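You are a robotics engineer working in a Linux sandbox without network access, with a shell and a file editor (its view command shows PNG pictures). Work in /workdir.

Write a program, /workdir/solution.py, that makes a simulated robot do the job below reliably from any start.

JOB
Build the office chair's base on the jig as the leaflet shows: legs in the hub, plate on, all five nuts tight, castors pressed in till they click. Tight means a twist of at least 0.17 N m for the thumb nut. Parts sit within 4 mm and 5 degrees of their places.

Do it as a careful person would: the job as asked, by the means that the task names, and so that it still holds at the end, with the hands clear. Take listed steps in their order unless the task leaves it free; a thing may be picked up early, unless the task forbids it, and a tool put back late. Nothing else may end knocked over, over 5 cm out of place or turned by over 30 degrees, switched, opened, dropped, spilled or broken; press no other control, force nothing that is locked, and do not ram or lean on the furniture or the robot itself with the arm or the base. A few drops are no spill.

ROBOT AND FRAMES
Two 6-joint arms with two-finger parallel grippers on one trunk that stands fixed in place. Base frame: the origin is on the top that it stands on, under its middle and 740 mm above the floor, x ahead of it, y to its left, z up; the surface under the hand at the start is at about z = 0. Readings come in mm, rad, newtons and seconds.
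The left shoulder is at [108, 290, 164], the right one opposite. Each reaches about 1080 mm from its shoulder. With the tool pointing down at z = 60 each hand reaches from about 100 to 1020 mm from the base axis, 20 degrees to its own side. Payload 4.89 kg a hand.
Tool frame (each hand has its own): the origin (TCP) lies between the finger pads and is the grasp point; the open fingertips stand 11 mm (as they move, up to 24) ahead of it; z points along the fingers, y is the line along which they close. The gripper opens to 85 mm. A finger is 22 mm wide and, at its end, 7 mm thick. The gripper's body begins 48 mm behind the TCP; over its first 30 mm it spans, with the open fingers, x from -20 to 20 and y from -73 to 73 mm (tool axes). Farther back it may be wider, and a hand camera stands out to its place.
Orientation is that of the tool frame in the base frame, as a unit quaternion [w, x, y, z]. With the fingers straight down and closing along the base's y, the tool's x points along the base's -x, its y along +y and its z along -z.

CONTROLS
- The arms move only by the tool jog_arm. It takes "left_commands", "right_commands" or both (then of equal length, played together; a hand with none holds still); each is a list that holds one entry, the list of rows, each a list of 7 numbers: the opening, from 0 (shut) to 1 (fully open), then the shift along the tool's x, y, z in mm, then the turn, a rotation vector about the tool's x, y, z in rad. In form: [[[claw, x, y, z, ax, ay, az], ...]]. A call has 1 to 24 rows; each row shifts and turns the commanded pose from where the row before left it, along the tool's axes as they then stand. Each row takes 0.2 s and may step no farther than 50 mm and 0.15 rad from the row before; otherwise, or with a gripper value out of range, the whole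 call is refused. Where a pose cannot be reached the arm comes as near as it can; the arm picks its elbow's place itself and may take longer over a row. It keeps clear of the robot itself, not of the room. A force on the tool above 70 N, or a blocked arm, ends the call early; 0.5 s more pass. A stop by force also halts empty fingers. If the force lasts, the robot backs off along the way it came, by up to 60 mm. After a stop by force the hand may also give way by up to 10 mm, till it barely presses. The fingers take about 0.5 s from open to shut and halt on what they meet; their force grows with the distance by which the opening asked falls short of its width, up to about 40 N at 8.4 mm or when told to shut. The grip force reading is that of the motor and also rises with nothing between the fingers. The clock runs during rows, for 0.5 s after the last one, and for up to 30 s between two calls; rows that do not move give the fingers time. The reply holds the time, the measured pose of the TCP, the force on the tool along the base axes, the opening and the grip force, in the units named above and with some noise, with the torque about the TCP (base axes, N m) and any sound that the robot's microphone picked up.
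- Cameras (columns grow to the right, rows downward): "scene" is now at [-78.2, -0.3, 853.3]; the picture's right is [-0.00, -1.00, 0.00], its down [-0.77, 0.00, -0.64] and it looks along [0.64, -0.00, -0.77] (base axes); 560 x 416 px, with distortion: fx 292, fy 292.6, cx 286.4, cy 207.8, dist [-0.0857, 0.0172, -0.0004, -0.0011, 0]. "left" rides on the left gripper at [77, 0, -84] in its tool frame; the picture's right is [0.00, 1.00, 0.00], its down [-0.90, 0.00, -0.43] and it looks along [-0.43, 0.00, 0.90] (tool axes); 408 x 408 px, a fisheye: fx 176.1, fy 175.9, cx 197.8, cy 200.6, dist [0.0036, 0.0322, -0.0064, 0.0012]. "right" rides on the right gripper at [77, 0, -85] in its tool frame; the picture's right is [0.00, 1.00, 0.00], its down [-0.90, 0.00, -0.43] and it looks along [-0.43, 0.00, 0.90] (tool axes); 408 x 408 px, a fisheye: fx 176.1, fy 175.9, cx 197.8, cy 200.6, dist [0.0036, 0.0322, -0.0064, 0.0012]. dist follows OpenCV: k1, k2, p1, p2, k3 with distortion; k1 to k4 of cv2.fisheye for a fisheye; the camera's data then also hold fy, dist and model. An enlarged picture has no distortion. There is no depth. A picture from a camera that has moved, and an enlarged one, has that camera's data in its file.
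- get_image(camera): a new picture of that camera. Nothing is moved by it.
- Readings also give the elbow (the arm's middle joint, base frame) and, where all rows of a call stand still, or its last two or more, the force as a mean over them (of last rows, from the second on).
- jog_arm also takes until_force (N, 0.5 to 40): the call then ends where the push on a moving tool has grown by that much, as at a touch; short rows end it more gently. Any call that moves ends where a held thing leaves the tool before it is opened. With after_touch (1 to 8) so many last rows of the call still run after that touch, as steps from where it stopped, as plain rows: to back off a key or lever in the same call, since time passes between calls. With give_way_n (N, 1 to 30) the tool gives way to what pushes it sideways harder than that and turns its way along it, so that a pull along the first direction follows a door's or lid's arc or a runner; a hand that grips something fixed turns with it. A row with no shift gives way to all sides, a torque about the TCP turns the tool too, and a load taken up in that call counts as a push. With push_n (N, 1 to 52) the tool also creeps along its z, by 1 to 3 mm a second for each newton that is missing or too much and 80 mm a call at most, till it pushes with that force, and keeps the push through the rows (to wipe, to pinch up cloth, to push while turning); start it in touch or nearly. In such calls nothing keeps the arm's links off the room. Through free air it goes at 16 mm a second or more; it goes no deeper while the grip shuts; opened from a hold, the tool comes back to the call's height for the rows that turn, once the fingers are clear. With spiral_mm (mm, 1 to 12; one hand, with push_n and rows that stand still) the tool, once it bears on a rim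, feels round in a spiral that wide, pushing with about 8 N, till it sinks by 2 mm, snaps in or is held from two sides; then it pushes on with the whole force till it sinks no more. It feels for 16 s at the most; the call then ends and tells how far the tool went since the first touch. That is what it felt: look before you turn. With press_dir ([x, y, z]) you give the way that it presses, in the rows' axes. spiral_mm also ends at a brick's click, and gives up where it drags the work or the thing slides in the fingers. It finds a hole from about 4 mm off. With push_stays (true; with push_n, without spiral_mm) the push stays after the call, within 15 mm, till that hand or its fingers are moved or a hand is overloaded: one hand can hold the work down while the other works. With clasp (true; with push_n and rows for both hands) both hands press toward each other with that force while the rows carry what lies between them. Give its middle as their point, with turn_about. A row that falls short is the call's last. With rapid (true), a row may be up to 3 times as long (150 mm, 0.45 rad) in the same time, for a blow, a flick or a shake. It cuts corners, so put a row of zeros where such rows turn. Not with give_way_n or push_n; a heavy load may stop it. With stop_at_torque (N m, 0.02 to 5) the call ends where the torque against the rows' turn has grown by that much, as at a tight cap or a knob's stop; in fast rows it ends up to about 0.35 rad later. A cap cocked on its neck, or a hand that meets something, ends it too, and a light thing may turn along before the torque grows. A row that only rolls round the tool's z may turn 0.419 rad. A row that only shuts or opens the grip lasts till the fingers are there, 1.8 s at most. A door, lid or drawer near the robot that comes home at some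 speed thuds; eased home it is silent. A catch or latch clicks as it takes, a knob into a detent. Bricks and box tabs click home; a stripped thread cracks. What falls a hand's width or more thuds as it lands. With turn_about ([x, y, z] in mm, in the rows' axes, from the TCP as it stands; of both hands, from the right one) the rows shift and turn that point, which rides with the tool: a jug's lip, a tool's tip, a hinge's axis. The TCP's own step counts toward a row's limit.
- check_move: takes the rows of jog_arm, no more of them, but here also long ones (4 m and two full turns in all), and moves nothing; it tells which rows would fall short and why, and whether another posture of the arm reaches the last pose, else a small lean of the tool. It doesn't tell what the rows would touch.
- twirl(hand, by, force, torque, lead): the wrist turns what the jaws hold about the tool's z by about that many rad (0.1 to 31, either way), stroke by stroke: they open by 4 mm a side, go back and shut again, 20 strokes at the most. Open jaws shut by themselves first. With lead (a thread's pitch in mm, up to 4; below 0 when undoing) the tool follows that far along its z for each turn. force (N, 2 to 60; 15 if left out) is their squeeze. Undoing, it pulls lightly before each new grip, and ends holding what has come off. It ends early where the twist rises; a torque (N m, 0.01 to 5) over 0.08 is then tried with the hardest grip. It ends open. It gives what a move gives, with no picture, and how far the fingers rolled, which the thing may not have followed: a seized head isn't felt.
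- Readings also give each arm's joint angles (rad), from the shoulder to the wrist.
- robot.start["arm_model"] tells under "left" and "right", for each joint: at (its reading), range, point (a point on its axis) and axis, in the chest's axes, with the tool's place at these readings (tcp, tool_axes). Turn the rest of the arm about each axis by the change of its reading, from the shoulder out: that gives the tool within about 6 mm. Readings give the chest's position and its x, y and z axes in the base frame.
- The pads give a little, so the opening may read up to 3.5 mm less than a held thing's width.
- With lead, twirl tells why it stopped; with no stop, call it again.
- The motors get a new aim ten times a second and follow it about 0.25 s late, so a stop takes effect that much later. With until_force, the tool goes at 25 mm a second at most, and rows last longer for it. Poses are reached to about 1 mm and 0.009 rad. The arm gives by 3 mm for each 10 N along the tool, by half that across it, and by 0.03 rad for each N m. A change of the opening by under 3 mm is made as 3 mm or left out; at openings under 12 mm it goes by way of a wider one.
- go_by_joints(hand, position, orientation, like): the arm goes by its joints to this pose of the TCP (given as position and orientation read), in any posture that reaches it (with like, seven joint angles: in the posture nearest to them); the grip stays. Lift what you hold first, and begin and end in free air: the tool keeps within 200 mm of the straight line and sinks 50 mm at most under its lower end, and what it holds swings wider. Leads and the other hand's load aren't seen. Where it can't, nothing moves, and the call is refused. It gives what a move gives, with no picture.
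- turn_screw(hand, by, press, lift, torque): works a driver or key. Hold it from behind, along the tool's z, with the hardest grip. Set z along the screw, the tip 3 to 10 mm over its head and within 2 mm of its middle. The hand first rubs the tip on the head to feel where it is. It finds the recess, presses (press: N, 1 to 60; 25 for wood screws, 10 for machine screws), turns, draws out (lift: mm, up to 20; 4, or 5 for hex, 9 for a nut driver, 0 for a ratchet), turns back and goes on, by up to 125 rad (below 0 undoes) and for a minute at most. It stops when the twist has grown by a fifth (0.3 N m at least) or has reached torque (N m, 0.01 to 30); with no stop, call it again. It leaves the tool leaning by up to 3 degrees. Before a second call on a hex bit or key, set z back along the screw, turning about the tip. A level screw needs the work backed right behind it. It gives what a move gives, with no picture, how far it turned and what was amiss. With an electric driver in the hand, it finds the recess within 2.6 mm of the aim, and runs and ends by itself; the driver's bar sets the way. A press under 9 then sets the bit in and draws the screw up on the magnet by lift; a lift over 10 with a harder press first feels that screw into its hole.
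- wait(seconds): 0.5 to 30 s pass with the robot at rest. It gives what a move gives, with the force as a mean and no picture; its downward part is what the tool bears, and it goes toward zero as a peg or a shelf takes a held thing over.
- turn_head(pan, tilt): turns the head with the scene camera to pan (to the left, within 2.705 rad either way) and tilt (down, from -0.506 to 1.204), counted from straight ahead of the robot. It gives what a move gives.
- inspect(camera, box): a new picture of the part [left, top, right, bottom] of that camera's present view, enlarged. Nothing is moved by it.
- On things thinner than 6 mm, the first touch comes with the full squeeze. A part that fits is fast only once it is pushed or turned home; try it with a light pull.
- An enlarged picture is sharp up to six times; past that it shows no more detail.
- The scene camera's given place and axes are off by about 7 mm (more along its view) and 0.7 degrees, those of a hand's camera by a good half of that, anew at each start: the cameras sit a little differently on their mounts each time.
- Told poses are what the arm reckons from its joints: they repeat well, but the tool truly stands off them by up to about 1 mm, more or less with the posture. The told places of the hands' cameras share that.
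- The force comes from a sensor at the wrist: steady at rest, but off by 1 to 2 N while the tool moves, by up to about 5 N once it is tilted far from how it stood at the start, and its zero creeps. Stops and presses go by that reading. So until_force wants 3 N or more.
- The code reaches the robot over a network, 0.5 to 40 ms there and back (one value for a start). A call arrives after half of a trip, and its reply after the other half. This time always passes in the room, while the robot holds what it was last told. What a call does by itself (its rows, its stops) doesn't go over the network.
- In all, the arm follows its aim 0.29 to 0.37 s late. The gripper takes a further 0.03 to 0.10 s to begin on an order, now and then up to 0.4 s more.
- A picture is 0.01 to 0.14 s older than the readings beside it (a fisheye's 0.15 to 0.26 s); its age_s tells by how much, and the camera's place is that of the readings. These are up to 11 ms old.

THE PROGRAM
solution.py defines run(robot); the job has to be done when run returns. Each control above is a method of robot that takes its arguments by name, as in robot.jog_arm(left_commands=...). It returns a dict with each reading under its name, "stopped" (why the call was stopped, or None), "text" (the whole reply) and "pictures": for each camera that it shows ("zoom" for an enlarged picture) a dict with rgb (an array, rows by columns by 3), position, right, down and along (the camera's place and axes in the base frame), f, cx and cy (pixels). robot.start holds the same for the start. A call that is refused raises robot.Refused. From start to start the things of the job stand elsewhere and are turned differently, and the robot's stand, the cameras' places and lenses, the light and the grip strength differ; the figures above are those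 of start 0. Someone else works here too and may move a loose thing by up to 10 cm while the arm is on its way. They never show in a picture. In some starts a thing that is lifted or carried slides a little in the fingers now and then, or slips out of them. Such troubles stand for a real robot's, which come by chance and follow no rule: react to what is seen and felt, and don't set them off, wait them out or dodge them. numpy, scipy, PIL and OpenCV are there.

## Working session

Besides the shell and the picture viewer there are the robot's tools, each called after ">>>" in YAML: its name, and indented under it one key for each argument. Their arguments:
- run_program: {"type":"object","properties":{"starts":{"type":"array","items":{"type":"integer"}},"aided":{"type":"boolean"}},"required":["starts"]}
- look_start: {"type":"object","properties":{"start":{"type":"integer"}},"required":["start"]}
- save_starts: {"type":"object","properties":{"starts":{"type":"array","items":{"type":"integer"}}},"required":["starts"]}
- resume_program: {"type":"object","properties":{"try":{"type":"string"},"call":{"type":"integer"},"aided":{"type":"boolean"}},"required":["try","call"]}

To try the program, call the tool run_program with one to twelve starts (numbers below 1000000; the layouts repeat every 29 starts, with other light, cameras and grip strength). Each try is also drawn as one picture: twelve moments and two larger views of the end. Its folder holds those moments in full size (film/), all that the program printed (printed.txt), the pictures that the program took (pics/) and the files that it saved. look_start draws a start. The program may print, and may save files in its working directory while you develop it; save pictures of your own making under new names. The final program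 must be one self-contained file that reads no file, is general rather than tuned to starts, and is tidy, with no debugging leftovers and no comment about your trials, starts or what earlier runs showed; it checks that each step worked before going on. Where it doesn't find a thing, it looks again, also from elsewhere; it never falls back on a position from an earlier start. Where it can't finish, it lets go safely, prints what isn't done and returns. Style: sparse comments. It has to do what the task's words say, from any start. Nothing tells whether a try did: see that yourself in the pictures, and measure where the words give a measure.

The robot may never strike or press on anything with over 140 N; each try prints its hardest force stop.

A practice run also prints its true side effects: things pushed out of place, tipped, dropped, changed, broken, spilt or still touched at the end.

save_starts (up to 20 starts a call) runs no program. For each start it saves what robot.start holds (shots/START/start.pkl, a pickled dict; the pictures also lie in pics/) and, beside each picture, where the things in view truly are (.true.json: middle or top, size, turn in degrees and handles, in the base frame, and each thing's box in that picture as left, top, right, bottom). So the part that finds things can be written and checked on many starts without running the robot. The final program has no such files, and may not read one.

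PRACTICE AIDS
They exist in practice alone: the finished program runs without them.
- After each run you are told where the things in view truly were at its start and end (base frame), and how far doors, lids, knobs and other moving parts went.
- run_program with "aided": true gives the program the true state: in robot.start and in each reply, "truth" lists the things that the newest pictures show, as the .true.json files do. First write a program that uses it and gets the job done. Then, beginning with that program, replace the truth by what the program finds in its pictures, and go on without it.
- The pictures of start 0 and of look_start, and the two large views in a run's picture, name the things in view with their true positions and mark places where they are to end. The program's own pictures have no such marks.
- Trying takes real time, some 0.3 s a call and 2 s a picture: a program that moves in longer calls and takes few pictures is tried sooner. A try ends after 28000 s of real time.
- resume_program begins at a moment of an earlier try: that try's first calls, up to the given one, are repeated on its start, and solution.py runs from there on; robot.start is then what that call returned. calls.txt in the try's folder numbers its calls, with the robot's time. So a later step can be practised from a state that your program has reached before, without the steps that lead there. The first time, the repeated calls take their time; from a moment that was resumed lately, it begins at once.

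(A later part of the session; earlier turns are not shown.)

```bash
cd /workdir/dev; sed -n 1011,1480p final_v12.py
```

```text
    def ground(self, points):
        """The height of what is fixed under each point."""
        return tops(points, [thing for thing in self.things if not thing.loose and thing.shape not in (LEAFLET, CASTOR)])

    def possible(self, shape, pose, scenery):
        """Whether a part has room to be there."""
        inside = gap(placed(pose, shape.skin()), [self.room, *(thing for thing in scenery if not thing.loose)], 1.0) < -5
        return inside.mean() < 0.2 and gap(np.r_[carry(pose, shape.centre), 0][None], scenery)[0] > 2

    def recognise(self, kind, point, pictures, scenery):
        """The best fit of this kind of part near a point, in any way that it can lie."""
        grounds = self.ground(np.vstack([point, circle(point, "z", 0.7 * kind.shape.radius, np.arange(0, 360, 60))[0]]))
        rests = [resting(kind.shape, up) for up in kind.ups]
        poses = [shift(*point[:2], height) @ turn("z", angle) @ rest for height in np.unique(6 * np.round(grounds / 6))
                 for rest in rests for angle in kind.headings]
        slack = (5, 5, 5, 5, 5, 10) if len(pictures) > 1 else (5, 5, 0.04 * kind.shape.radius, 4, 4, 10)
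        found = [fit(kind.shape, pose, pictures, slack, kind.step * np.array([1.5, 1, 0.5, 0.25]), scenery)
                 for pose in search(kind.shape, poses, pictures, kind.span, kind.step, scenery, count=6)]
        best = likeliest(found).pose
        found += [fit(kind.shape, pose, pictures, slack, (2.5, 1.5, 1), scenery)
                  for pose in search(kind.shape, best @ np.array(kind.lookalikes), pictures, 1.5, 1.5, scenery)]
        return likeliest([each for each in found if self.possible(kind.shape, each.pose, scenery)] + [Fit(best, 0.0, -np.inf)])

    def patches(self, picture):
        """A map of the table from one picture: its cells' places, which are in view, and their colours."""
        cells = box(*(np.arange(*ends, CELL) for ends in TABLE), [18]).reshape(len(np.arange(*TABLE[0], CELL)), -1, 3)
        cells = carry(self.jig.pose, cells)
        seen = unit(picture.eye - cells)[..., 2] > 0.55
        seen[seen] = picture.shows(cells[seen], [self.leaflet], skin=-12)
        seen = cv2.erode(seen.astype(np.uint8), np.ones((9, 9))) > 0
        image = sample(picture.smooth(1)[0], picture.project(cells)) ** 2 + 0.01
        bare = seen & (norm(cells[..., :2] - self.hub.pose[:2, 3], axis=2) > 270)
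        red, green, blue = np.moveaxis(image / np.median(image[bare if bare.sum() > 500 else ...].reshape(-1, 3), axis=0), -1, 0)
        light = cv2.morphologyEx(np.float32(blue * seen), cv2.MORPH_CLOSE, cv2.getStructuringElement(cv2.MORPH_ELLIPSE, (29, 29)))
        colours = {"red": red > 1.55 * green, "brass": (green > 1.43 * blue) & (red < 1.5 * green),
                   "dark": (green < 0.66 * light.clip(1)) & (red < 1.25 * green) & (blue > 0.75 * green)}
        return cells, seen, {kind: seen & (cv2.morphologyEx((colours[kind.colour] & seen).astype(np.uint8), cv2.MORPH_CLOSE,
                                                            np.ones((kind.bridge,) * 2)) > 0) for kind in KINDS.values()}

    def survey(self, arm):
        """Brings the loose things up to date with what the hand's camera sees from where it is."""
        picture = arm.picture()
        cells, seen, colours = self.patches(picture)

        def tint(thing):
            """How much of the thing's outline has its colour; nan where little of it shows."""
            near = seen.copy()
            near[near] = thing.hides(cells[near], picture.eye, 1.0)
            near[near] = picture.shows(cells[near], self.around(thing))
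            return colours[KINDS[thing.shape]][near].mean() if near.sum() * CELL ** 2 > KINDS[thing.shape].area else np.nan

        for thing in self.loose():
            if thing is not arm.load and tint(thing) < 0.5:
                if fit(thing.shape, thing.pose, [picture], (2, 2, 1, 1, 1, 2), (4, 3), self.around(thing)).share < SURE:
                    self.things.remove(thing)
        self.check_seats(arm, picture)
        for kind in KINDS.values():
            tried = []
            while self.missing(kind) and len(tried) < 6:
                point = self.blob(kind, picture, cells, colours[kind], tried)
                if point is None:
                    break
                pose, share, evidence = self.recognise(kind, point, [arm.picture(point, kind.shape.radius + kind.span)], self.around())
                thing = Thing(kind.shape, pose, loose=True)
                if evidence > kind.evidence and (share > CERTAIN or share > SURE and tint(thing) > 0.5):
                    self.things.append(thing)
                else:
                    tried.append(point)

    def check_seats(self, arm, picture):
        """Looks for missing legs and castors in their seats, where colour does not tell them from what holds them."""
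        legs = [thing for thing in self.things if thing.shape is LEG]
        tilted = about((57, 0, -20), (turn("y", angle) for angle in range(-16, 17, 4)))
        swivelled = [turn("z", angle) for angle in CASTORS.headings]
        seats = [(LEGS, slot, carry(slot, LEG.centre), tilted, range(0, 43, 6)) for slot in self.hub.pose @ np.array(FIFTHS)
                 if all(norm(leg.centre - carry(slot, LEG.centre)) > 60 for leg in legs)]
        seats += [(CASTORS, leg.pose @ SOCKET, (leg.pose @ SOCKET)[:3, 3], swivelled, (3, 9)) for leg in legs if not leg.loose]
        for kind, seat, point, turns, heights in seats:
            point, scenery = point + (0, 0, 25), self.around()
            if self.missing(kind) and picture.shows(point[None], scenery)[0]:
                pictures = [arm.picture(point, kind.shape.radius + 20)]
                poses = [seat @ shift(z=z) @ pose for z in heights for pose in turns]
                pose, share, evidence = likeliest(fit(kind.shape, pose, pictures, (2, 2, 3, 2, 3, 8), (4, 2.5, 1.5), scenery)
                                                  for pose in search(kind.shape, poses, pictures, 3, 3, scenery))
                if share > 0.65 and evidence > kind.evidence / 2:
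                    self.things.append(Thing(kind.shape, pose, loose=True))

    def blob(self, kind, picture, cells, mask, tried):
        """The middle of a patch of this kind's colour that nothing known accounts for."""
        mask, alike = mask.copy(), (HUB, LEG, CASTOR) if kind.colour == "dark" else (kind.shape,)
        for thing in self.around():
            if thing.shape in alike:
                mask[mask] = ~thing.hides(cells[mask], picture.eye, -6)
        for point in tried:
            mask &= norm(np.cross(cells - point, unit(picture.eye - point)), axis=2) > 0.8 * kind.span
        mask = cv2.morphologyEx(mask.astype(np.uint8), cv2.MORPH_OPEN, np.ones((3, 3) if kind is NUTS else (5, 5)))
        count, labels, stats, _ = cv2.connectedComponentsWithStats(mask)
        if count == 1 or stats[1:, cv2.CC_STAT_AREA].max() * CELL ** 2 < kind.area:
            return None
        patch = cells[labels == 1 + np.argmax(stats[1:, cv2.CC_STAT_AREA])]
        point = patch[np.argmax(norm(patch - patch.mean(0), axis=1))]
        for reach in (1.8, 1.1, 0.9):
            point = patch[norm(patch - point, axis=1) < reach * kind.shape.radius].mean(0)
        sight = np.linspace(picture.eye, point, 100)
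        return sight[np.argmax(sight[:, 2] - self.ground(sight) < point[2] + 1)]


# ---------------------------------------------------------------- grasps and plans

REGRASP_COST = 6.0
FLATS = 48.0


@dataclass(eq=False)
class Grasp:
    pose: np.ndarray
    width: float
    cost: float


def pinches(contact, width, reach, tilt, cost=0.0, turned_cost=0.0):
    """The two grasps, half a turn apart, that close along the y of contact with the fingertips reach beyond it."""
    pose = contact @ turn("y", tilt) @ shift(z=reach - fingertip(width))
    return [Grasp(pose, width, cost), Grasp(pose @ turn("z", 180), width, cost + turned_cost)]


def leg_grasps():
    for x, z, width, cost in ((112, -11, 47.3, 0), (135, -8, 45.4, 1), (158, -5, 43.4, 3)):
        for tilt in range(-50, 60, 10):
            yield from pinches(shift(x, 0, z) @ DOWN, width, 10, tilt, cost + abs(tilt) / 25, turned_cost=2)
    for (roll, width), tilt in itertools.product(((90, 37.5), (-90, 37.5), (180, 46.3)), (-55, -45, -30, 0, 30, 45)):
        yield from pinches(shift(124, 0, -14.3) @ turn("y", -6.9) @ turn("x", roll) @ DOWN, width, 10, tilt, 1)
    yield from pinches(shift(245, 0, 4) @ DOWN, 35.6, 12, 90, 1)


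def plate_grasps():
    for angle, tilt in itertools.product(range(0, 180, 18), range(-48, 60, 12)):
        reach = (5.7 - 11 * np.sin(np.radians(abs(tilt)))) / np.cos(np.radians(tilt))
        yield from pinches(turn("z", angle) @ shift(z=10) @ DOWN, 55, reach, tilt, abs(tilt) / 12 + (tilt / 30) ** 4)


def nut_grasps():
    for angle, tilt in itertools.product(np.arange(0, 180, 22.5), (0, -20, 20, -40, 40, -55, 55, -90, 90, 180)):
        cost = 0.5 * (tilt != 0) + 0.5 * (angle % 45 == 0)
        yield from pinches(turn("z", angle) @ shift(z=15) @ DOWN, 24, 8 if tilt == 0 else 3, tilt, cost)
    for angle, tilt in itertools.product(np.arange(0, 180, 22.5), (-125, 125)):
        yield from pinches(turn("z", angle) @ shift(z=6.6) @ DOWN, 24, 5.5, tilt, 1)
    for angle, aside in itertools.product(range(0, 180, 15), (-5, 5)):
        yield from pinches(turn("z", angle) @ shift(aside, 0, 15) @ DOWN, 24, 1, 0, 4)


def castor_grasps():
    for tilt in range(-180, 180, 15):
        yield from pinches(shift(12, 0, 35) @ DOWN, FLATS, 14, tilt, turned_cost=1)
        yield from pinches(shift(20, 0, 29) @ turn("z", 90) @ DOWN, 57, 12, tilt, 1)
        for slope in (35, 55, 80):
            yield from pinches(shift(*AXLE) @ turn("y", slope) @ shift(1.75) @ turn("z", 90) @ DOWN, 53.5, 12, tilt, 2.5)
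    for tilt in (-55, -50):
        yield from pinches(shift(12, 0, 35) @ DOWN, FLATS, 14, tilt, turned_cost=1)
    for slope, tilt in itertools.product(range(0, 165, 15), (-90, 90)):
        yield from pinches(shift(*AXLE) @ turn("y", slope) @ shift(1.75) @ turn("z", 90) @ DOWN, 53.5, -8, tilt, 4)
    for slope, side, tilt in itertools.product((-60, -45, -30, 90), (-1, 1), (0, 30, 55, 125, 150, 180)):
        wheel = shift(*AXLE) @ turn("y", slope) @ shift(1.75 * np.sign(slope), 21 * side)
        yield from pinches(wheel @ turn("z", 90) @ DOWN, 53.5, 8, side * tilt, 6)


def leaflet_grasps():
    for y, tilt in itertools.product(range(-160, 161, 40), (-30, 0, 30)):
        yield from pinches(shift(-152.5, y, 263) @ turn("y", -30.2) @ turn("z", 90) @ DOWN, 26, 25, tilt, abs(y) / 50 + abs(tilt) / 30)


def fitting(shape, grasps):
    """Those grasps in which the opened hand keeps clear of the part itself."""
    part = [Thing(shape, np.eye(4))]
    return [grasp for grasp in grasps if all(
        gap(placed(grasp.pose @ shift(z=-back), hand_balls(grasp.width + PLAY)), part).min() > 0.9 for back in (0, 12, 25))]


GRASPS = {shape: fitting(shape, grasps()) for shape, grasps in (
    (LEG, leg_grasps), (PLATE, plate_grasps), (NUT, nut_grasps), (CASTOR, castor_grasps), (LEAFLET, leaflet_grasps))}
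Place = namedtuple("Place", "pose base cost", defaults=(None, 0.0))
Move = namedtuple("Move", "cost thing arm grasp place")
Drag = namedtuple("Drag", "gain arm tool step")


def without(things, unwanted):
    return [thing for thing in things if thing is not unwanted]


def awkwardness(arm, shape, poses, grasps, things):
    """For each pose of a part and each grasp, the cost of taking it from there or of putting it there."""
    tools = np.array(poses)[:, None] @ np.array([grasp.pose for grasp in grasps]).reshape(-1, 4, 4)
    slant = 180 - lean(tools)
    gaps = np.where(slant < 78, 8.0, -np.inf)
    widths = np.broadcast_to([grasp.width for grasp in grasps], gaps.shape)
    roll = np.zeros(gaps.shape)
    for back, up in ((0, 0), (BACK, 0), (0, BACK), (BACK / 2, 0), (0, BACK / 2)):
        for width in np.unique(widths):
            chosen = (widths == width) & (gaps > 0.5)
            if chosen.any():
                moved = shift(z=up) @ tools[chosen] @ shift(z=-back)
                gaps[chosen] = np.minimum(gaps[chosen], arm.clearance(moved, width + PLAY, things, most=8.0))
                roll[chosen] = np.maximum(roll[chosen], abs(arm.solve(moved)[0][:, 5]))
    chosen = np.nonzero(gaps > 0.5)
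    links = arm.balls(arm.solve(tools[chosen])[0])
    links[..., :3] = carry(inv(poses)[chosen[0]], links[..., :3])
    to_part = gap(links.reshape(-1, 4), [Thing(shape, np.eye(4))], 28.0).reshape(links.shape[:2])
    gaps[chosen] = np.minimum(gaps[chosen], to_part.min(1) / 2 - 6)
    return np.where((gaps > 0.5) & (roll < 2.96), (slant / 40) ** 2 + 10 / gaps.clip(0.5) - 1.25 + 8 * (roll - 2.55).clip(0), np.inf)


def best_drag(bench, part):
    """The drag that opens the part to most grasps: how many more, the arm, its pose on the part's top and the step."""
    arms, things, grasps = bench.arms, without(bench.things, part), GRASPS[part.shape]
    skin = placed(shift(z=3) @ part.pose, part.shape.skin())
    top = shift(*part.centre[:2], tops(part.centre[None], [part])[0])
    tools = np.array([top @ turn("z", angle) @ turn("y", tilt) @ turn("z", roll) @ DOWN @ shift(z=-fingertip(0) - tilt / 7)
                      for tilt in (0, 25, 50) for angle in range(0, 360, 30) for roll in (0, 90, 180, 270)[:4 if tilt else 1]])
    now = sum(np.isfinite(awkwardness(arm, part.shape, [part.pose], grasps, things)).sum() for arm in arms)
    best = Drag(0, None, None, None)
    for angle, distance in itertools.product(range(0, 360, 30), (25, 50, 80)):
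        step = carry(turn("z", angle), (distance, 0, 0))
        steps = between(np.eye(4), shift(*step), np.linspace(0, 1, 7))
        margin = (carry(inv(bench.jig.pose), part.centre + step)[:2, None] - TABLE) * (1, -1)
        if margin.min() < 40 or gap(placed(steps, skin).reshape(-1, 4), things).min() < min(0, gap(skin, things).min()) - 1.5:
            continue
        gain = sum(np.isfinite(awkwardness(arm, part.shape, [steps[-1] @ part.pose], grasps, things)).sum() for arm in arms) - now
        for arm in arms:
            poses = np.vstack([steps[:, None] @ tools, steps[::6, None] @ tools @ shift(z=-BACK)])
            if gain > best.gain:
                room = arm.clearance(poses.reshape(-1, 4, 4), 0, things, most=6.0).reshape(poses.shape[:2]).min(0)
                if room.max() > 2.5:
                    best = Drag(gain, arm, tools[np.argmax(room + lean(tools) / 20 - 99 * (room <= 2.5))], step)
    return best


def plan(arms, things, parts, goals, stops, dislikes):
    """The first move of the cheapest way to get one of the parts to a goal; it may be taken anew at the stops."""
    shape, places = parts[0].shape, goals + stops
    grasps = GRASPS[shape]
    own = np.array([[grasp.cost + dislikes[arm, grasp] for grasp in grasps] for arm in arms])
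    take = own + [[awkwardness(arm, shape, [part.pose], grasps, without(things, part))[0] for arm in arms] for part in parts]
    put = np.full((len(places), *own.shape), np.inf)
    for k, arm in enumerate(arms):
        useful = np.flatnonzero((take[:, k].min(0) < np.inf) | bool(stops and take.min() < np.inf))
        put[:, k, useful] = awkwardness(arm, shape, [place.pose for place in places], [grasps[g] for g in useful],
                                        things if len(parts) > 1 else without(things, parts[0]))
    put += np.array([place.cost for place in places])[:, None, None]
    onward = np.r_[np.zeros(len(goals)), np.full(len(stops), np.inf)]
    for _ in range(3):
        in_hand = (put + onward[:, None, None]).min(0)
        onward[len(goals):] = (put[len(goals):] + own + in_hand).min((1, 2)) + REGRASP_COST
    costs = take[:, None] + put + onward[:, None, None]
    t, p, k, g = np.unravel_index(np.argmin(costs), costs.shape)
    return Move(costs[t, p, k, g], parts[t], arms[k], grasps[g], places[p])


# ---------------------------------------------------------------- handling

# entry: the height over its seat at which a part first meets it; play: the height from which it may be let go;
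# focus, radius: what to look at while it is held; twins: turns of it that look nearly alike
Joint = namedtuple("Joint", "entry play focus radius twins", defaults=[[np.eye(4)]])
JOINTS = {LEG: Joint(39, 3.5, (60, 0, -15), 85), PLATE: Joint(10, 3.5, (0, 0, -5), 90), CASTOR: Joint(22, 10, (8, 0, 10), 68),
          NUT: Joint(2, 5, (0, 0, 0), 50, [turn("z", angle) for angle in (0, -15, 15)])}
THREAD = 5.3
TORQUE = 0.26
PULL = 7.0
SEARCH = [(0, 0)] * 2 + [(radius, angle) for radius in (2.5, 4.5) for angle in range(0, 360, 60)]
TAPS = [(0, 0)] + [(radius, angle) for radius, step in ((1.9, 60), (3.6, 36)) for angle in range(0, 360, step)]


def name(thing):
    return KINDS[thing.shape].name if thing.shape in KINDS else "leaflet"


def offset(shape, pose, goal):
    """How far a part is from home, measured at the mouth of its seat."""
    mouth = JOINTS[shape].focus[0], 0, 0
    return mouth - carry(inv(pose) @ goal, mouth)


def entered(shape, pose, goal):
    x, y, z = offset(shape, pose, goal)
    return np.hypot(x, y) < 6 and -7 < z < JOINTS[shape].entry - 4 + 0.3 * lean(pose) and apart(pose, goal)[1] < 22


def seated(shape, pose, goal):
    step, play = untwist(inv(goal) @ pose), JOINTS[shape].play
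    straight = np.degrees(norm(step[3:])) < 5 + 200 / shape.radius and (shape is not CASTOR or np.degrees(abs(step[5])) < 3.5)
    return norm(step[:2]) < play and -7 < step[2] < play and straight


class Hands:
    """Looks at, takes, fits and lets go of single things."""

    def __init__(self, robot):
        self.bench = Bench(robot)

    def look_at(self, point, distance, tilt=0):
        """Surveys the bench around a point with whichever camera gets there."""
        nearer = self.bench.nearer_arm(point)
        for arm in (nearer, nearer.other):
            if arm.regard(point, distance, tilt):
                return self.bench.survey(arm)

    def study(self, arm, thing):
        """Measures a loose thing from two sides; tells whether it is still there."""
        bench, kind = self.bench, KINDS[thing.shape]
        arm = next((arm for arm in (arm, arm.other) if arm.regard(thing.centre, kind.distance)), None)
        if arm is None:
            raise Trouble(f"no camera can be brought to the {kind.name}")
        bench.survey(arm)
        if thing not in bench.things:
            return False
        pictures = [arm.picture(thing.centre, thing.shape.radius + 12)]
        if arm.regard(thing.centre, kind.distance, 30, unlike=pictures[0].eye):
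            pictures.append(arm.picture(thing.centre, thing.shape.radius + 12))
        scenery = bench.around(thing)
        found = [fit(thing.shape, thing.pose, pictures, (5, 5, 3, 5, 5, 10), scenery=scenery),
                 bench.recognise(kind, thing.centre, pictures, scenery)]
        if likeliest(found).share < 0.65:
            perched = about(thing.centre, (shift(z=z) @ turn("x", x) @ turn("y", y)
                                           for z, x, y in box(range(-14, 36, 7), range(-24, 25, 8), range(-24, 25, 8))))
            found += [fit(thing.shape, pose, pictures, (5, 5, 5, 7, 7, 10), scenery=scenery)
                      for pose in search(thing.shape, np.array(perched) @ thing.pose, pictures, kind.span / 2, kind.step / 2, scenery)]
        thing.pose, share, evidence = likeliest(found)
        if share < SURE or evidence < kind.evidence * np.sqrt(len(pictures)):
            bench.things.remove(thing)
        elif thing.shape is CASTOR:
            self.stand_up(thing)
        return thing in bench.things

    def stand_up(self, castor):
        """A castor whose axle is where a socket would hold it stands upright in that socket."""
        for fifth in FIFTHS:
            socket = self.bench.hub.pose @ fifth @ SOCKET
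            pose = socket @ turn("z", heading(inv(socket) @ castor.pose))
            offset = carry(castor.pose, AXLE) - carry(pose, AXLE)
            if norm(offset) < 10 and lean(castor.pose) < 20:
                castor.pose = shift(*offset) @ pose

    def glance(self, arm, thing, slack=(1.5, 1.5, 0.1, 0.3, 0.3, 1)):
        """Measures the thing in one picture, with this slack across and along the line of sight; tells whether it is there."""
        picture, scenery = arm.picture(thing.centre, thing.shape.radius + 12), self.bench.around(thing)
        sight = frame(thing.centre, Rotation.align_vectors([unit(thing.centre - picture.eye)], [[0, 0, 1]])[0].as_matrix())
        found = fit(thing.shape, thing.pose, [picture], slack, (3, 1.5, 0.8), scenery, sight)
        if found.share < 0.6:
            found = likeliest([found] + [fit(thing.shape, thing.pose @ twin, [picture], np.maximum(slack, (4, 4, 1, 2, 2, 5)),
                                             (7, 5, 3, 1.5, 0.8), scenery, sight) for twin in JOINTS[thing.shape].twins])
        if found.share >= SURE:
            thing.pose = found.pose
        return found.share >= SURE

    def approach(self, arm, thing, grasp):
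        """Brings the open fingers round the thing, after a last look at where it is."""
        arm.claw, tool = (grasp.width + PLAY) / 85, thing.pose @ grasp.pose
        arm.travel(tool @ shift(z=-BACK))
        if thing.shape in KINDS and not self.glance(arm, thing):
            raise Trouble(f"the {name(thing)} is no longer where it was")
        if arm.line(frame((thing.pose @ grasp.pose)[:3, 3], tool[:3, :3]), stride=5, rest=1, until_force=8):
            arm.back_off()
            raise Trouble(f"the fingers met something by the {name(thing)}")

    def take(self, arm, thing, grasp):
        self.approach(arm, thing, grasp)
        stopped = arm.grip(0)
        arm.load, arm.hold, arm.grasp = thing, inv(grasp.pose), grasp
        if stopped or thing.shape in KINDS and abs(arm.width - grasp.width) > 5:
            arm.let_go()
            raise Trouble(f"the fingers did not close well on the {name(thing)}")

    def lift(self, arm):
        """Raises the load, after drawing it out from under whatever overhangs it."""
        things, load = without(self.bench.things, arm.load), placed(arm.hold, arm.load.shape.skin())
        start = shift(z=3) @ arm.aim
        asides = [turn("z", angle) @ shift(way) @ turn("z", -angle) for way in (15, 30, 50) for angle in range(0, 360, 30)]
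        ways = [[*between(start, aside @ start, np.linspace(0, 1, 6)), *(shift(z=z) @ aside @ start for z in np.linspace(7, BACK - 3, 6))]
                for aside in [np.eye(4), *asides]]
        way = next((way for way in ways if arm.clearance(np.array(way), arm.width, things, load, most=5.0).min() > -2), ways[0])
        if (way is not ways[0] and arm.jog(way[:6], until_force=14) or arm.line(way[-1], stride=5, until_force=14)) and arm.holding:
            thing = arm.let_go()
            raise Trouble(f"the {name(thing)} is caught")
        arm.check_load()

    def measure_hold(self, arm):
        """Finds how the part sits in the fingers, where it may have slid; gives the picture."""
        arm.check_load()
        thing, joint, tool = arm.load, JOINTS[arm.load.shape], arm.pose
        if thing.shape is CASTOR and arm.width < arm.grasp.width - 1.7:
            raise Trouble("the castor has rolled between the fingers")
        picture = arm.picture(carry(tool @ arm.hold, joint.focus), joint.radius)
        pads = tool @ shift(z=fingertip(arm.width) - 12)

        def fitted(pose, slack):
            return likeliest(fit(thing.shape, pose @ twin, [picture], (1.5, 0.8, *slack), (3, 1.5, 0.8), pivot=pads) for twin in joint.twins)

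        found = fitted(tool @ arm.hold, (0.5, 1, 0.3, 5) if thing.shape is NUT else (1.5, 1, thing.shape.radius / 50, 1.5))
        if found.share < 0.65:
            slid = [pads @ shift(x, 0, z) @ turn("y", angle) @ inv(pads) @ tool @ arm.hold
                    for x, z, angle in itertools.product(range(-18, 19, 3), range(-9, 25, 3), range(-24, 25, 4))]
            slid = likeliest(fitted(pose, (1.5, 3, 4, 3)) for pose in search(thing.shape, slid, [picture], 0, 2.5))
            found = slid if slid.share > found.share + 0.12 else found
        if found.share < 0.4:
            raise Trouble(f"the {name(thing)} does not show clearly in the fingers")
        spun = heading(inv(tool @ arm.hold) @ found.pose) if thing.shape is NUT else 0
        thing.pose = found.pose @ turn("z", -spun)
        arm.hold = inv(tool) @ thing.pose
        return picture

    def efforts(self, arm, poses):
        """The cost of bringing the load to each of these poses, as it now sits in the fingers."""
        grasp = Grasp(inv(arm.hold), arm.width, 0)
        return awkwardness(arm, arm.load.shape, poses, [grasp], without(self.bench.things, arm.load))[:, 0]

    def hover(self, arm, place, height):
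        """Holds the part over the place; gives the place as the hand's camera sees it."""
        for _ in range(3):
            before = arm.hold
            arm.travel(shift(z=height) @ place.pose @ inv(arm.hold))
            picture = self.measure_hold(arm)
            if np.max(np.divide(apart(before, arm.hold), (5, 6))) < 1:
                break
            if self.efforts(arm, [place.pose])[0] == np.inf:
                raise Trouble(f"the {name(arm.load)} has slid too far in the fingers")
        base = place.base
        if base is None:
            return place.pose
        scenery = [thing for thing in self.bench.around() if thing.shape is not base.shape]
        pose, _, evidence = fit(base.shape, base.pose, [picture], (1.5, 1.5, 0.1, 0.05, 0.05, 0.3), (3, 1.5, 0.8), scenery,
                                shift(*carry(place.pose, JOINTS[arm.load.shape].focus)))
        return pose @ inv(base.pose) @ place.pose if evidence > 0 else place.pose

    def set_down(self, arm, place):
        goal = self.hover(arm, place, 30) @ inv(arm.hold)
        arm.line(shift(z=-8) @ goal, stride=3, until_force=4)

    def tap(self, arm):
        """Dips the held part here and round about until it meets no rim; rubbing on the rim would tip a castor over."""
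        above = arm.aim
        for radius, angle in TAPS:
            arm.line(shift(*carry(turn("z", angle), (radius, 0, 0))) @ above, rest=1)
            if not arm.line(shift(z=-11) @ arm.aim, stride=1, until_force=5):
                return
            arm.line(shift(z=above[2, 3] - arm.aim[2, 3]) @ arm.aim)
            arm.check_load()
        arm.line(above, rest=1)

    def insert(self, arm, place):
        """Lowers the held part into its seat; feels for the way in where it bears on the rim, and squares it where it jams."""
        shape, goal = arm.load.shape, place.pose
        entry, play, *_ = JOINTS[shape]

        def height():
            arm.check_load()
            return offset(shape, arm.pose @ arm.hold, goal)[2]

        inside = entered(shape, arm.pose @ arm.hold, goal)
        for _ in range(4):
            if inside:
                square = goal @ shift(*offset(shape, arm.pose @ arm.hold, goal))
                if self.efforts(arm, [square, goal]).max() == np.inf:
                    break
                arm.line(square @ inv(arm.hold), stride=2, until_force=15)
            else:
                goal = self.hover(arm, place, entry + 16)
                arm.line(shift(z=entry + 5) @ goal @ inv(arm.hold), rest=1)
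                if shape is CASTOR:
                    self.tap(arm)
            arm.line(shift(z=-3 - height()) @ arm.aim, stride=2.5, until_force=5)
```

```bash
cd /workdir/dev; sed -n 1481,1950p final_v12.py
```

```text
            if height() > play:
                arm.press(10, spiral_mm=4)
                self.measure_hold(arm)
            if height() <= play or self.bench.clicked:
                return
            inside = entered(shape, arm.pose @ arm.hold, goal)
            if not inside:
                arm.line(shift(z=entry + 16 - height()) @ arm.aim, stride=5)
        if inside:
            arm.let_go()
        raise Trouble(f"the {KINDS[shape].name} does not go into its seat")

    def carry_to(self, arm, thing, grasp, place):
        self.take(arm, thing, grasp)
        self.bench.clicked = False
        if place.base is None:
            self.lift(arm)
            self.set_down(arm, place)
        elif thing.shape is NUT:
            self.lift(arm)
            self.start_thread(arm, place)
        elif not (thing.shape is CASTOR and self.swivel(arm, place)):
            if not entered(thing.shape, thing.pose, place.pose):
                self.lift(arm)
            self.insert(arm, place)
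        arm.let_go()
        if self.bench.clicked and thing.shape is CASTOR and place.base is not None:
            thing.loose = False
            raise Trouble("the castor has clicked in early")

    def swivel(self, arm, place):
        """Turns the held castor to the place, if it stands in that socket already and the hand has room."""
        pose, things = arm.aim @ arm.hold, without(self.bench.things, arm.load)
        angle = heading(inv(pose) @ place.pose)
        for whole in (angle, angle - 360 * np.sign(angle)) * bool(seated(CASTOR, pose @ turn("z", angle), place.pose)):
            turns = about(pose[:3, 3], (turn("z", part) for part in np.linspace(0, whole, int(abs(whole) / 7) + 2)))
            poses = np.array(turns) @ arm.aim
            if abs(np.diff(arm.solve(poses)[0], axis=0)).max() < 0.4 and arm.clearance(poses, arm.width, things).min() > 1:
                arm.jog(poses[1:], rest=1, give_way_n=4)
                return True
        return False

    def holds_fast(self, arm, free):
        """Tries the part that the hand presses on with a light pull; free is what the hand weighed before."""
        arm.line(shift(z=PULL) @ arm.aim, stride=1.5)
        fast = arm.weigh() < free - 2.5
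        if fast:
            arm.line(shift(z=-PULL / 2) @ arm.aim, rest=1)
        return fast

    def start_thread(self, arm, place):
        """Turns the held nut back and forth under a light push, here and round about, until the thread has caught."""
        things = without(self.bench.things, arm.load)
        for radius, angle in SEARCH:
            goal = self.hover(arm, place, 18)
            arm.line(shift(*carry(turn("z", angle), (radius, 0, 6))) @ goal @ inv(arm.hold))
            free = arm.weigh()
            arm.line(shift(z=-10) @ arm.aim, stride=1, until_force=3)
            nut = arm.aim @ arm.hold
            for pace in (6, 4, 2):
                poses = np.array([nut @ turn("z", pace * k) @ inv(arm.hold) for k in (1, 2, 1, 0, -1, -2, -3)])
                if arm.clearance(np.vstack([poses, poses[-1:] @ shift(z=-BACK / 2)]), arm.width + PLAY, things).min() > 0:
                    break
            arm.press(6, poses)
            arm.check_load()
            if self.holds_fast(arm, free):
                return
            arm.line(shift(z=12) @ arm.aim)
        raise Trouble("the thumb nut does not catch the thread")

    def line_up(self, arm, seat):
        """Swivels the held castor back to the seat's heading, from which a pinch on its rim turns it."""
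        picture, scenery = arm.picture(arm.load.centre, CASTOR.radius + 12), self.bench.around(arm.load)
        pose, share, _ = likeliest(fit(CASTOR, seat @ turn("z", angle), [picture], (1.5, 1.5, 1.5, 1, 1, 5), (3, 1.5, 0.8), scenery, seat)
                                   for angle in (-6, 0, 6))
        angle = heading(inv(pose) @ seat)
        if share > 0.55 and abs(angle) > 1:
            arm.line(about(pose[:3, 3], [turn("z", angle)])[0] @ arm.aim, rest=2)

    def press_home(self, arm, seat):
        """Presses the held castor ever harder, until it has clicked or the fingers slip; tells whether it is fast."""
        bench, top, free = self.bench, arm.pose[2, 3], arm.weigh()
        for force in range(16, 53, 4):
            if arm.grasp.width != FLATS:
                self.line_up(arm, seat)
            arm.press(force)
            if bench.clicked or arm.pose[2, 3] < top - 15:
                break
        arm.press(2)
        return bench.clicked or self.holds_fast(arm, free)

    def twirl(self, arm, angle):
        """Turns the nut between the fingers until it resists or has made this angle; gives why it stopped."""
        rolled, stopped = 0.0, None
        while not stopped and rolled < abs(angle) - 1:
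            reply = self.bench.call("twirl", hand=arm.side, by=float(np.sign(angle) * min(31, abs(angle) - rolled)),
                                    lead=float(np.sign(angle)), torque=TORQUE if angle > 0 else 2 * TORQUE)
            rolled, stopped = rolled + max(abs(reply.get("fingers rolled", 0)), 1), reply["stopped"]
        arm.aim = arm.pose
        arm.grip(24 + PLAY)
        arm.back_off()
        return stopped or ""

    def tighten(self, nut, seat):
        """Runs the nut down its stud to the torque, and sees that it has come down on the plate."""
        bench = self.bench
        nut.pose = seat @ shift(z=np.clip((inv(seat) @ nut.pose)[2, 3], 0, THREAD)) @ turn("z", heading(inv(seat) @ nut.pose))
        grasps = [grasp for grasp in GRASPS[NUT] if lean(grasp.pose) > 179 and grasp.cost < 1]
        costs = [awkwardness(arm, NUT, [nut.pose], grasps, without(bench.things, nut))[0]
                 + norm(arm.solve(nut.pose @ np.array([grasp.pose for grasp in grasps]))[0] - arm.joints, axis=1) / 4
                 for arm in bench.arms]
        k, g = np.unravel_index(np.argmin(costs), np.shape(costs))
        if costs[k][g] == np.inf:
            raise Trouble("no hand gets straight over the thumb nut")
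        arm = bench.arms[k]
        self.approach(arm, nut, grasps[g])
        above = nut.pose @ grasps[g].pose @ shift(z=-BACK)
        stopped = self.twirl(arm, 2 * np.pi * (THREAD + 2.5))
        arm.travel(above)
        picture = arm.picture(nut.centre, NUT.radius + 10)
        nut.pose, share, _ = likeliest([fit(NUT, nut.pose @ shift(z=-drop) @ turn("z", angle), [picture], (0.3, 0.3, 2, 0.5, 0.5, 8),
                                            (2, 1.2, 0.8), bench.around(nut)) for drop in (0, 2.5, 5) for angle in (0, 15, 30)])
        if "torque" not in stopped or share < SURE:
            raise Trouble("the thumb nut did not come tight")
        if (inv(seat) @ nut.pose)[2, 3] > THREAD / 2:
            self.approach(arm, nut, min(grasps, key=lambda grasp: apart(nut.pose @ grasp.pose, above)[1]))
            self.twirl(arm, -2 * np.pi * (THREAD / 2 + 1))
            raise Trouble("the thumb nut stuck above the plate")

    def drag(self, arm, tool, step):
        """Presses the shut fingertips on a thing and draws it along."""
        arm.claw = 0.0
        arm.travel(tool @ shift(z=-BACK / 2))
        arm.line(shift(z=4) @ tool)
        if arm.line(shift(z=-12) @ tool, stride=1.5, until_force=3):
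            arm.press(6, between(arm.aim, shift(*step) @ arm.aim, np.linspace(0, 1, int(norm(step) / 4))[1:]))
        arm.line(shift(z=8) @ arm.aim)
        arm.back_off()

    def measure_leaflet(self):
        bench, pictures = self.bench, []
        for distance, tilt in ((520, 0), (430, 30), (600, 15)):
            pictures += [arm.picture() for arm, y in ((bench.right, -80), (bench.left, 80))
                         if arm.regard(carry(bench.leaflet.pose, (50, y, 0)), distance, tilt)]
            if pictures and bench.find_leaflet(pictures):
                return
        raise Trouble("the leaflet does not show clearly")

    def leaflet_move(self, goal):
        bench = self.bench
        stops = [Place(pose) for pose in between(bench.leaflet.pose, goal, (0.3, 0.5, 0.7))]
        return plan(bench.arms, bench.things, [bench.leaflet], [Place(goal)], stops, Counter())

    def slide_leaflet(self, goal):
        for _ in range(4):
            cost, leaflet, arm, grasp, place = self.leaflet_move(goal)
            if cost == np.inf:
                raise Trouble("the leaflet is out of reach")
            self.take(arm, leaflet, grasp)
            for pose in (shift(z=4) @ leaflet.pose, shift(z=4) @ place.pose, place.pose):
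                if arm.line(pose @ grasp.pose, stride=5, until_force=8):
                    break
            arm.let_go()
            self.measure_leaflet()
            if apart(leaflet.pose, goal)[0] < 15:
                return
        raise Trouble("the leaflet did not slide to where it should")


# ---------------------------------------------------------------- the job

SWIVEL_COST = 40.0
ATTEMPTS, ROUNDS, PATIENCE = 4, 3, 1800
SWEEPS = [(0, 0, 0), (80, 60, 30), (-40, -80, 15), (0, 0, 45)]


class Job(Hands):
    def __init__(self, robot):
        super().__init__(robot)
        self.dislikes, self.move, self.leaflet_home = Counter(), None, None
        self.misses, self.deadline = 0, np.inf
        self.steps = [("finding the jig", self.get_bearings)]
        self.steps += [(f"leg {n}", self.fit_leg, FIFTHS[k]) for n, k in enumerate((1, 2, 0, 3, 4), 1)]
        self.steps += [("clamp plate", self.fit_plate)]
        self.steps += [(f"thumb nut {n}", self.fit_nut, FIFTHS[k]) for n, k in enumerate((0, 2, 4, 1, 3), 1)]
        self.steps += [(f"castor {n}", self.fit_castor, FIFTHS[k]) for n, k in enumerate((0, 4, 1, 3, 2), 1)]

    def get_bearings(self):
        bench = self.bench
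        bench.find_jig()
        self.measure_leaflet()
        for arm in bench.arms:
            bench.calibrate(arm)
        self.measure_leaflet()
        self.leaflet_home = bench.leaflet.pose
        for x, y in ((-30, -400), (-20, 170), (-200, 380), (100, 400)):
            self.look_at(carry(bench.jig.pose, (x, y, 0)), 380)
        self.look_for(KINDS.values(), carry(bench.jig.pose, (0, -400 if bench.missing(LEGS) else 400, 0)))

    def look_for(self, kinds, point):
        """Goes over the table, outward from a point, until no part of these kinds is missing; after a miss, with other views."""
        bench, (x, y, tilt) = self.bench, SWEEPS[self.misses % len(SWEEPS)]
        spots = sorted(carry(bench.jig.pose, box((-330, -90, 150), range(-480, 481, 240), [0]) + (x, y, 0)), key=lambda spot: norm(spot - point))
        while spots and any(bench.missing(kind) for kind in kinds):
            self.look_at(spots.pop(0), 340, tilt)
        self.misses += any(bench.missing(kind) for kind in kinds)

    def fit_leg(self, fifth):
        self.mount(LEGS, [Place(self.bench.hub.pose @ fifth, self.bench.hub)]).loose = False

    def fit_plate(self):
        self.mount(PLATES, [Place(self.bench.hub.pose @ fifth, self.bench.hub) for fifth in FIFTHS]).loose = False

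    def fit_nut(self, fifth):
        hub = self.bench.hub.pose
        seat = hub @ fifth @ STUD @ shift(z=3)
        nut = self.mount(NUTS, [Place(seat @ shift(z=THREAD) @ turn("z", angle), Thing(PLATE, hub)) for angle in range(0, 360, 15)])
        self.tighten(nut, seat)
        nut.loose = False

    def fit_castor(self, fifth):
        """The wheels trail outward as the leaflet draws them, unless no arm can set them so."""
        bench, leg = self.bench, Thing(LEG, self.bench.hub.pose @ fifth)
        if any(thing.shape is CASTOR and not thing.loose and apart(thing.pose, leg.pose @ SOCKET)[0] < 30 for thing in bench.things):
            return
        castor = self.mount(CASTORS, [Place(leg.pose @ SOCKET @ turn("z", angle), leg, SWIVEL_COST * (angle != 0))
                                      for angle in range(0, 360, 30)])
        # A grip on the wheels' flat faces squares the castor up, and it presses hardest.
        others = Counter({(arm, grasp): 10 for arm in bench.arms for grasp in GRASPS[CASTOR] if grasp.width != FLATS})
        seat = Place(castor.pose)
        self.move = cost, _, arm, grasp, _ = plan(bench.arms, bench.things, [castor], [seat], [], self.dislikes + others)
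        if cost == np.inf:
            raise Trouble("no hand gets at the castor to press it")
        self.take(arm, castor, grasp)
        clicked = self.press_home(arm, seat.pose)
        arm.let_go()
        castor.pose, castor.loose, bench.clicked = seat.pose, not clicked, False
        if not clicked:
            self.dislikes += others
            raise Trouble("the castor did not click")

    def mount(self, kind, goals):
        """Brings a part of this kind to one of the goals, by as many moves as that takes."""
        for _ in range(10):
            if self.bench.reading["time"] > self.deadline:
                break
            move = self.next_move(kind, goals)
            if move is None:
                continue
            _, thing, arm, grasp, place = self.move = move
            final = any(place is goal for goal in goals)
            if not (final and seated(kind.shape, thing.pose, place.pose)):
                self.carry_to(arm, thing, grasp, place)
                if not final:
                    continue
                seen = self.glance(arm, thing, (3, 3, 1.5, 1.5, 1.5, 20 if kind is NUTS else 3))
                place = min(goals, key=lambda goal: apart(goal.pose, thing.pose)[1])
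                if not (seen and seated(kind.shape, thing.pose, place.pose)):
                    raise Trouble(f"the {kind.name} does not lie in its seat")
            thing.pose = shift(*(thing.centre - carry(place.pose, thing.shape.centre))) @ place.pose
            return thing
        raise Trouble(f"no {kind.name} could be brought to its seat")

    def next_move(self, kind, goals):
        """A move of a freshly measured part; None where the bench had to be changed or seen anew first."""
        bench, future = self.bench, Thing(kind.shape, goals[0].pose)
        hindering = sorted((thing for thing in bench.loose() if self.crowds(thing, future) or self.shuts_in(thing, future)),
                           key=lambda thing: -thing.centre[2])
        parts = [thing for thing in hindering if thing.shape is kind.shape][-1:] or bench.loose(kind)
        if not parts:
            self.look_for([kind], goals[0].pose[:3, 3])
            if not bench.loose(kind):
                raise Trouble(f"a {kind.name} is missing")
            return None
        for thing in hindering:
            if thing not in parts:
                return self.put_aside(thing)
        move = self.best_move(bench.things, parts, goals)
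        if move.cost > 2.5 * REGRASP_COST and self.make_room(move, parts, goals):
            return None
        if move.cost == np.inf:
            parts = [thing for thing in parts if thing in bench.things and self.study(bench.nearer_arm(thing.centre), thing)]
            if parts and self.best_move(bench.things, parts, goals).cost == np.inf:
                self.draw_free(parts)
            return None
        if not self.study(move.arm, move.thing):
            return None
        there = [goal for goal in goals if seated(kind.shape, move.thing.pose, goal.pose) and goal.cost < move.cost + 1]
        move = self.best_move(bench.things, [move.thing], there or goals)
        return move if move.cost < np.inf else None

    def best_move(self, things, parts, goals):
        move = plan(self.bench.arms, things, parts, goals, [], self.dislikes)
        if move.cost < REGRASP_COST + 2:
            return move
        stops = self.open_places(parts[0], parts[0].centre, on_board=parts[0].shape is NUT) + self.free_seats(parts, goals[0])
        move = plan(self.bench.arms, things, parts, goals, stops, self.dislikes)
        if move.cost < np.inf or len(parts) == 1:
            return move
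        return min((self.best_move(things, [part], goals) for part in parts), key=lambda move: move.cost)

    def crowds(self, thing, other):
        """Whether the thing is in the other's way or under it."""
        return min(gap(placed(shift(z=z) @ thing.pose, thing.shape.skin()), [other]).min() for z in (0, 15, 30, 45)) < 6

    def shuts_in(self, thing, other):
        """Whether the thing would be much harder to take with the other beside it."""
        if gap(placed(thing.pose, thing.shape.skin()), [other], 130).min() > 120:
            return False
        grasps, fixed = GRASPS[thing.shape], [each for each in self.bench.things if not each.loose]
        now, later = (min(np.min(awkwardness(arm, thing.shape, [thing.pose], grasps, things) + [grasp.cost for grasp in grasps])
                          for arm in self.bench.arms) for things in (fixed, [*fixed, other]))
        return later > max(now + 3, 6)

    def open_places(self, thing, near, at_need=None, on_board=False):
        """Ways to lay the thing steadily, or at need with this side up, on the open table or on the board between the legs."""
        bench, radius = self.bench, thing.shape.radius
        things = bench.around(thing) + [Thing(LEG, bench.hub.pose @ fifth) for fifth in FIFTHS]
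        points = carry(bench.jig.pose, box(np.arange(radius - 195, 265 - radius, 25), np.arange(radius - 560, 610 - radius, 25), [0]))
        room = np.min([gap(np.c_[points + (0, 0, z), 0 * points[:, 0]], things, radius + 70) for z in (6, 40, 75)], axis=0) - radius
        spots = []
        for spacing, k in itertools.product((180, 45), np.argsort(norm(points - near, axis=1) / 15 - room)):
            if len(spots) < 3 and room[k] > 10 and all(norm(points[k] - spot) > spacing for spot in spots):
                spots.append(points[k])
        for fifth in FIFTHS * on_board:
            point = carry(bench.jig.pose @ fifth, (-170, 0, 12))
            if all(norm(other.centre - point) > other.shape.radius + radius + 20 for other in without(bench.loose(), thing)):
                spots.append(point)
        kind = KINDS[thing.shape]
        rests = [resting(thing.shape, up) for up in kind.ups[:kind.steady]]
        rests = [(rest, (carry(rest, thing.shape.centre)[2] / 60) ** 2) for rest in rests]
        if at_need is not None:
            rests.append((resting(thing.shape, at_need), 8))
        return [Place(shift(*spot) @ turn("z", angle) @ rest, cost=0.3 * rank + cost)
                for rank, spot in enumerate(spots) for rest, cost in rests for angle in range(0, 360, 30 if kind is LEGS else 60)]

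    def free_seats(self, parts, goal):
        """Seats in which a leg or a castor can be taken anew; in the goal's own socket a castor has only to be swivelled."""
        bench, shape = self.bench, parts[0].shape
        others = [thing for thing in bench.things if thing.shape in KINDS and [thing] != parts]
        legs = [Thing(LEG, bench.hub.pose @ fifth) for fifth in FIFTHS]
        if shape is LEG:
            return [Place(leg.pose, bench.hub, 2.0) for leg in legs
                    if not any(self.crowds(thing, leg) if thing.loose else norm(thing.centre - leg.centre) < 30 for thing in others)]
        return [Place(leg.pose @ SOCKET @ turn("z", angle), leg, -2.0 if apart(leg.pose @ SOCKET, goal.pose)[0] < 30 else 2.0)
                for leg in legs for angle in range(0, 360, 30)
                if shape is CASTOR and all(apart(thing.pose, leg.pose @ SOCKET)[0] > 30 for thing in others)]

    def put_aside(self, thing):
        bench = self.bench
        if self.study(bench.nearer_arm(thing.centre), thing):
            places = self.open_places(thing, thing.centre, thing.pose[2, :3])
            move = plan(bench.arms, bench.things, [thing], places, [], self.dislikes) if places else None
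            if move is None or move.cost == np.inf:
                return self.draw_free([thing])
            self.move = move
            self.carry_to(move.arm, thing, move.grasp, move.place)

    def draw_free(self, parts):
        """Drags one of these parts, which no grasp fits, into the open."""
        bench = self.bench
        drag, thing = max(((best_drag(bench, thing), thing) for thing in parts), key=lambda pair: pair[0].gain)
        if not drag.gain:
            raise Trouble(f"no hand gets at the {name(thing)}")
        self.drag(*drag[1:])
        thing.pose = shift(*drag.step) @ thing.pose
        self.study(drag.arm, thing)

    def in_the_way(self, goal):
        """The things that the leaflet would run into if it were slid to the goal."""
        leaflet = self.bench.leaflet
        swept = placed(between(leaflet.pose, goal, np.linspace(0, 1, 12)), np.c_[LEAFLET.edges[:, :3], 0 * LEAFLET.edges[:, 0]])
        return [thing for thing in self.bench.around(leaflet)
                if gap(swept.reshape(-1, 4), [thing]).min() < min(5, gap(swept[0], [thing]).min() - 1)]

    def move_leaflet(self, goal):
        for thing in self.in_the_way(goal):
            if thing in self.bench.loose():
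                self.put_aside(thing)
        self.slide_leaflet(goal)

    def make_room(self, move, parts, goals):
        """Slides the leaflet aside or moves a neighbour away where that makes the job much easier."""
        bench = self.bench
        others = without(bench.things, bench.leaflet)
        least, best, best_pose = self.best_move(others, parts, goals).cost, move.cost - REGRASP_COST, None
        for x, y in sorted(itertools.product((0, -25), range(-200, 201, 40)), key=lambda step: abs(step[1]) - 9 * step[0]):
            if best < least + 2 or least == np.inf or x and best_pose is not None:
                break
            pose = shift(*bench.jig.pose[:3, :2] @ (x, y)) @ self.leaflet_home
            met = self.in_the_way(pose)
            if all(thing.loose for thing in met) and self.leaflet_move(pose).cost < np.inf:
                cost = self.best_move([*others, Thing(LEAFLET, pose)], parts, goals).cost + 3 * len(met)
                if cost < best - 1:
                    best, best_pose = cost, pose
        if best_pose is not None:
            self.move_leaflet(best_pose)
            return True
        if move.cost == np.inf:
            points = np.array([goals[0].pose[:3, 3], *(part.centre for part in parts)])
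            neighbours = [thing for thing in bench.loose() if thing not in parts]
            for thing in sorted(neighbours, key=lambda thing: norm(points - thing.centre, axis=1).min())[:4]:
                if self.best_move(without(bench.things, thing), parts, goals).cost < np.inf:
                    self.put_aside(thing)
                    return True
        return False

    def lay_down(self, arm):
        """Lays what the hand holds on an open place, or lowers it where it is if it gets to none."""
        places = self.open_places(arm.load, carry(arm.mirror, (650, -400, 0)), -arm.hold[2, :3])
        with contextlib.suppress(Trouble, ValueError):
            costs = self.efforts(arm, [place.pose for place in places]) + [place.cost for place in places]
            if costs.min() < np.inf and not arm.line(shift(z=25) @ arm.aim, stride=5, until_force=14):
                arm.travel(shift(z=35) @ places[np.argmin(costs)].pose @ inv(arm.hold))
        if arm.holding:
            arm.line(shift(z=-arm.aim[2, 3]) @ arm.aim, stride=3, until_force=4)
            arm.let_go()

    def recover(self):
        """Empties the hands and looks again at where the trouble was."""
        bench, move, self.move = self.bench, self.move, None
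        for arm in bench.arms:
            if arm.load is not None and not arm.load.loose:
                arm.let_go()
            elif arm.holding:
                self.lay_down(arm)
            if arm.load is not None:
                bench.things.remove(arm.load)
                arm.load = None
        if move:
            self.dislikes[move.arm, move.grasp] += 2
            point = move.arm.pose[:3, 3] * (1, 1, 0)
            self.look_at(point, 340)
            self.look_for([kind for kind in KINDS.values() if kind.shape is move.thing.shape], point)

    def attempt(self, label, action, *arguments):
        for _ in range(ATTEMPTS):
            try:
                self.recover()
                action(*arguments)
                self.dislikes, self.move, self.deadline = Counter(), None, self.bench.reading["time"] + PATIENCE
                return True
            except (Trouble, ValueError, IndexError, cv2.error) as trouble:
                print(f"{label}: {trouble}")
        return False

    def tidy_up(self):
        bench = self.bench
        if self.leaflet_home is not None and apart(bench.leaflet.pose, self.leaflet_home)[0] > 15:
            self.move_leaflet(self.leaflet_home)
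        for arm in bench.arms:
            arm.claw = 1.0
            arm.make_way()


def run(robot):
    job = Job(robot)
    steps = job.steps
    while steps:
        # Steps of one kind may be done in any order, so one that keeps failing waits for the others.
        done = next((step for step in steps * ROUNDS if step[1] == steps[0][1] and job.attempt(*step)), None)
        if done is None:
            break
        steps.remove(done)
    if not job.attempt("tidying up", job.tidy_up):
        steps.append(("tidying up",))
    print("Not done: " + ", ".join(step[0] for step in steps) if steps else "The base is built.")
```

```bash
cd /workdir; cmp solution.py dev/final_v12.py && cmp solution.py runs/059_start213/solution.py && echo "solution.py is the one that was run"; grep -nE "open\(|pickle|np\.load|imread|imwrite|truth|\.save\(|print\(" solution.py; echo; head -5 runs/059_start213/calls.txt | cut -c1-250; grep -n twirl runs/059_start213/calls.txt | cut -c1-300; echo; for s in $(seq 203 214); do f=runs/059_start$s/calls.txt; echo "$s twirl=$(grep -c twirl $f) torque=$(grep twirl $f | grep -ci 'torque') click=$(grep -ciE 'snap|click' $f) thud=$(grep -ci thud $f) left_tool=$(grep -ci 'left the tool' $f)"; done; ls runs/059_start204/film
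```

```text
solution.py is the one that was run
1924:                print(f"{label}: {trouble}")
1947:    print("Not done: " + ", ".join(step[0] for step in steps) if steps else "The base is built.")

1 3.6 s jog_arm
2 6.9 s jog_arm
3 6.9 s get_image
4 9.8 s jog_arm
5 12.4 s jog_arm
289:289 709.2 s twirl
290:290 777.0 s twirl
324:324 898.6 s twirl
325:325 959.3 s twirl
326:326 979.3 s twirl
373:373 1127.2 s twirl
374:374 1194.5 s twirl
408:408 1325.2 s twirl
409:409 1392.1 s twirl
442:442 1514.9 s twirl
443:443 1582.1 s twirl

203 twirl=10 torque=0 click=0 thud=0 left_tool=0
204 twirl=12 torque=0 click=0 thud=0 left_tool=0
205 twirl=14 torque=0 click=0 thud=0 left_tool=0
206 twirl=14 torque=0 click=0 thud=0 left_tool=0
207 twirl=12 torque=0 click=0 thud=0 left_tool=0
208 twirl=11 torque=0 click=0 thud=0 left_tool=0
209 twirl=10 torque=0 click=0 thud=0 left_tool=0
210 twirl=11 torque=0 click=0 thud=0 left_tool=0
211 twirl=11 torque=0 click=0 thud=0 left_tool=0
212 twirl=12 torque=0 click=0 thud=0 left_tool=0
213 twirl=11 torque=0 click=0 thud=0 left_tool=0
214 twirl=12 torque=0 click=0 thud=0 left_tool=0
00_0s.png
01_43s.png
02_102s.png
03_153s.png
04_269s.png
05_393s.png
06_621s.png
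07_1012s.png
08_1374s.png
09_1606s.png
10_1987s.png
11_2285s.png
```

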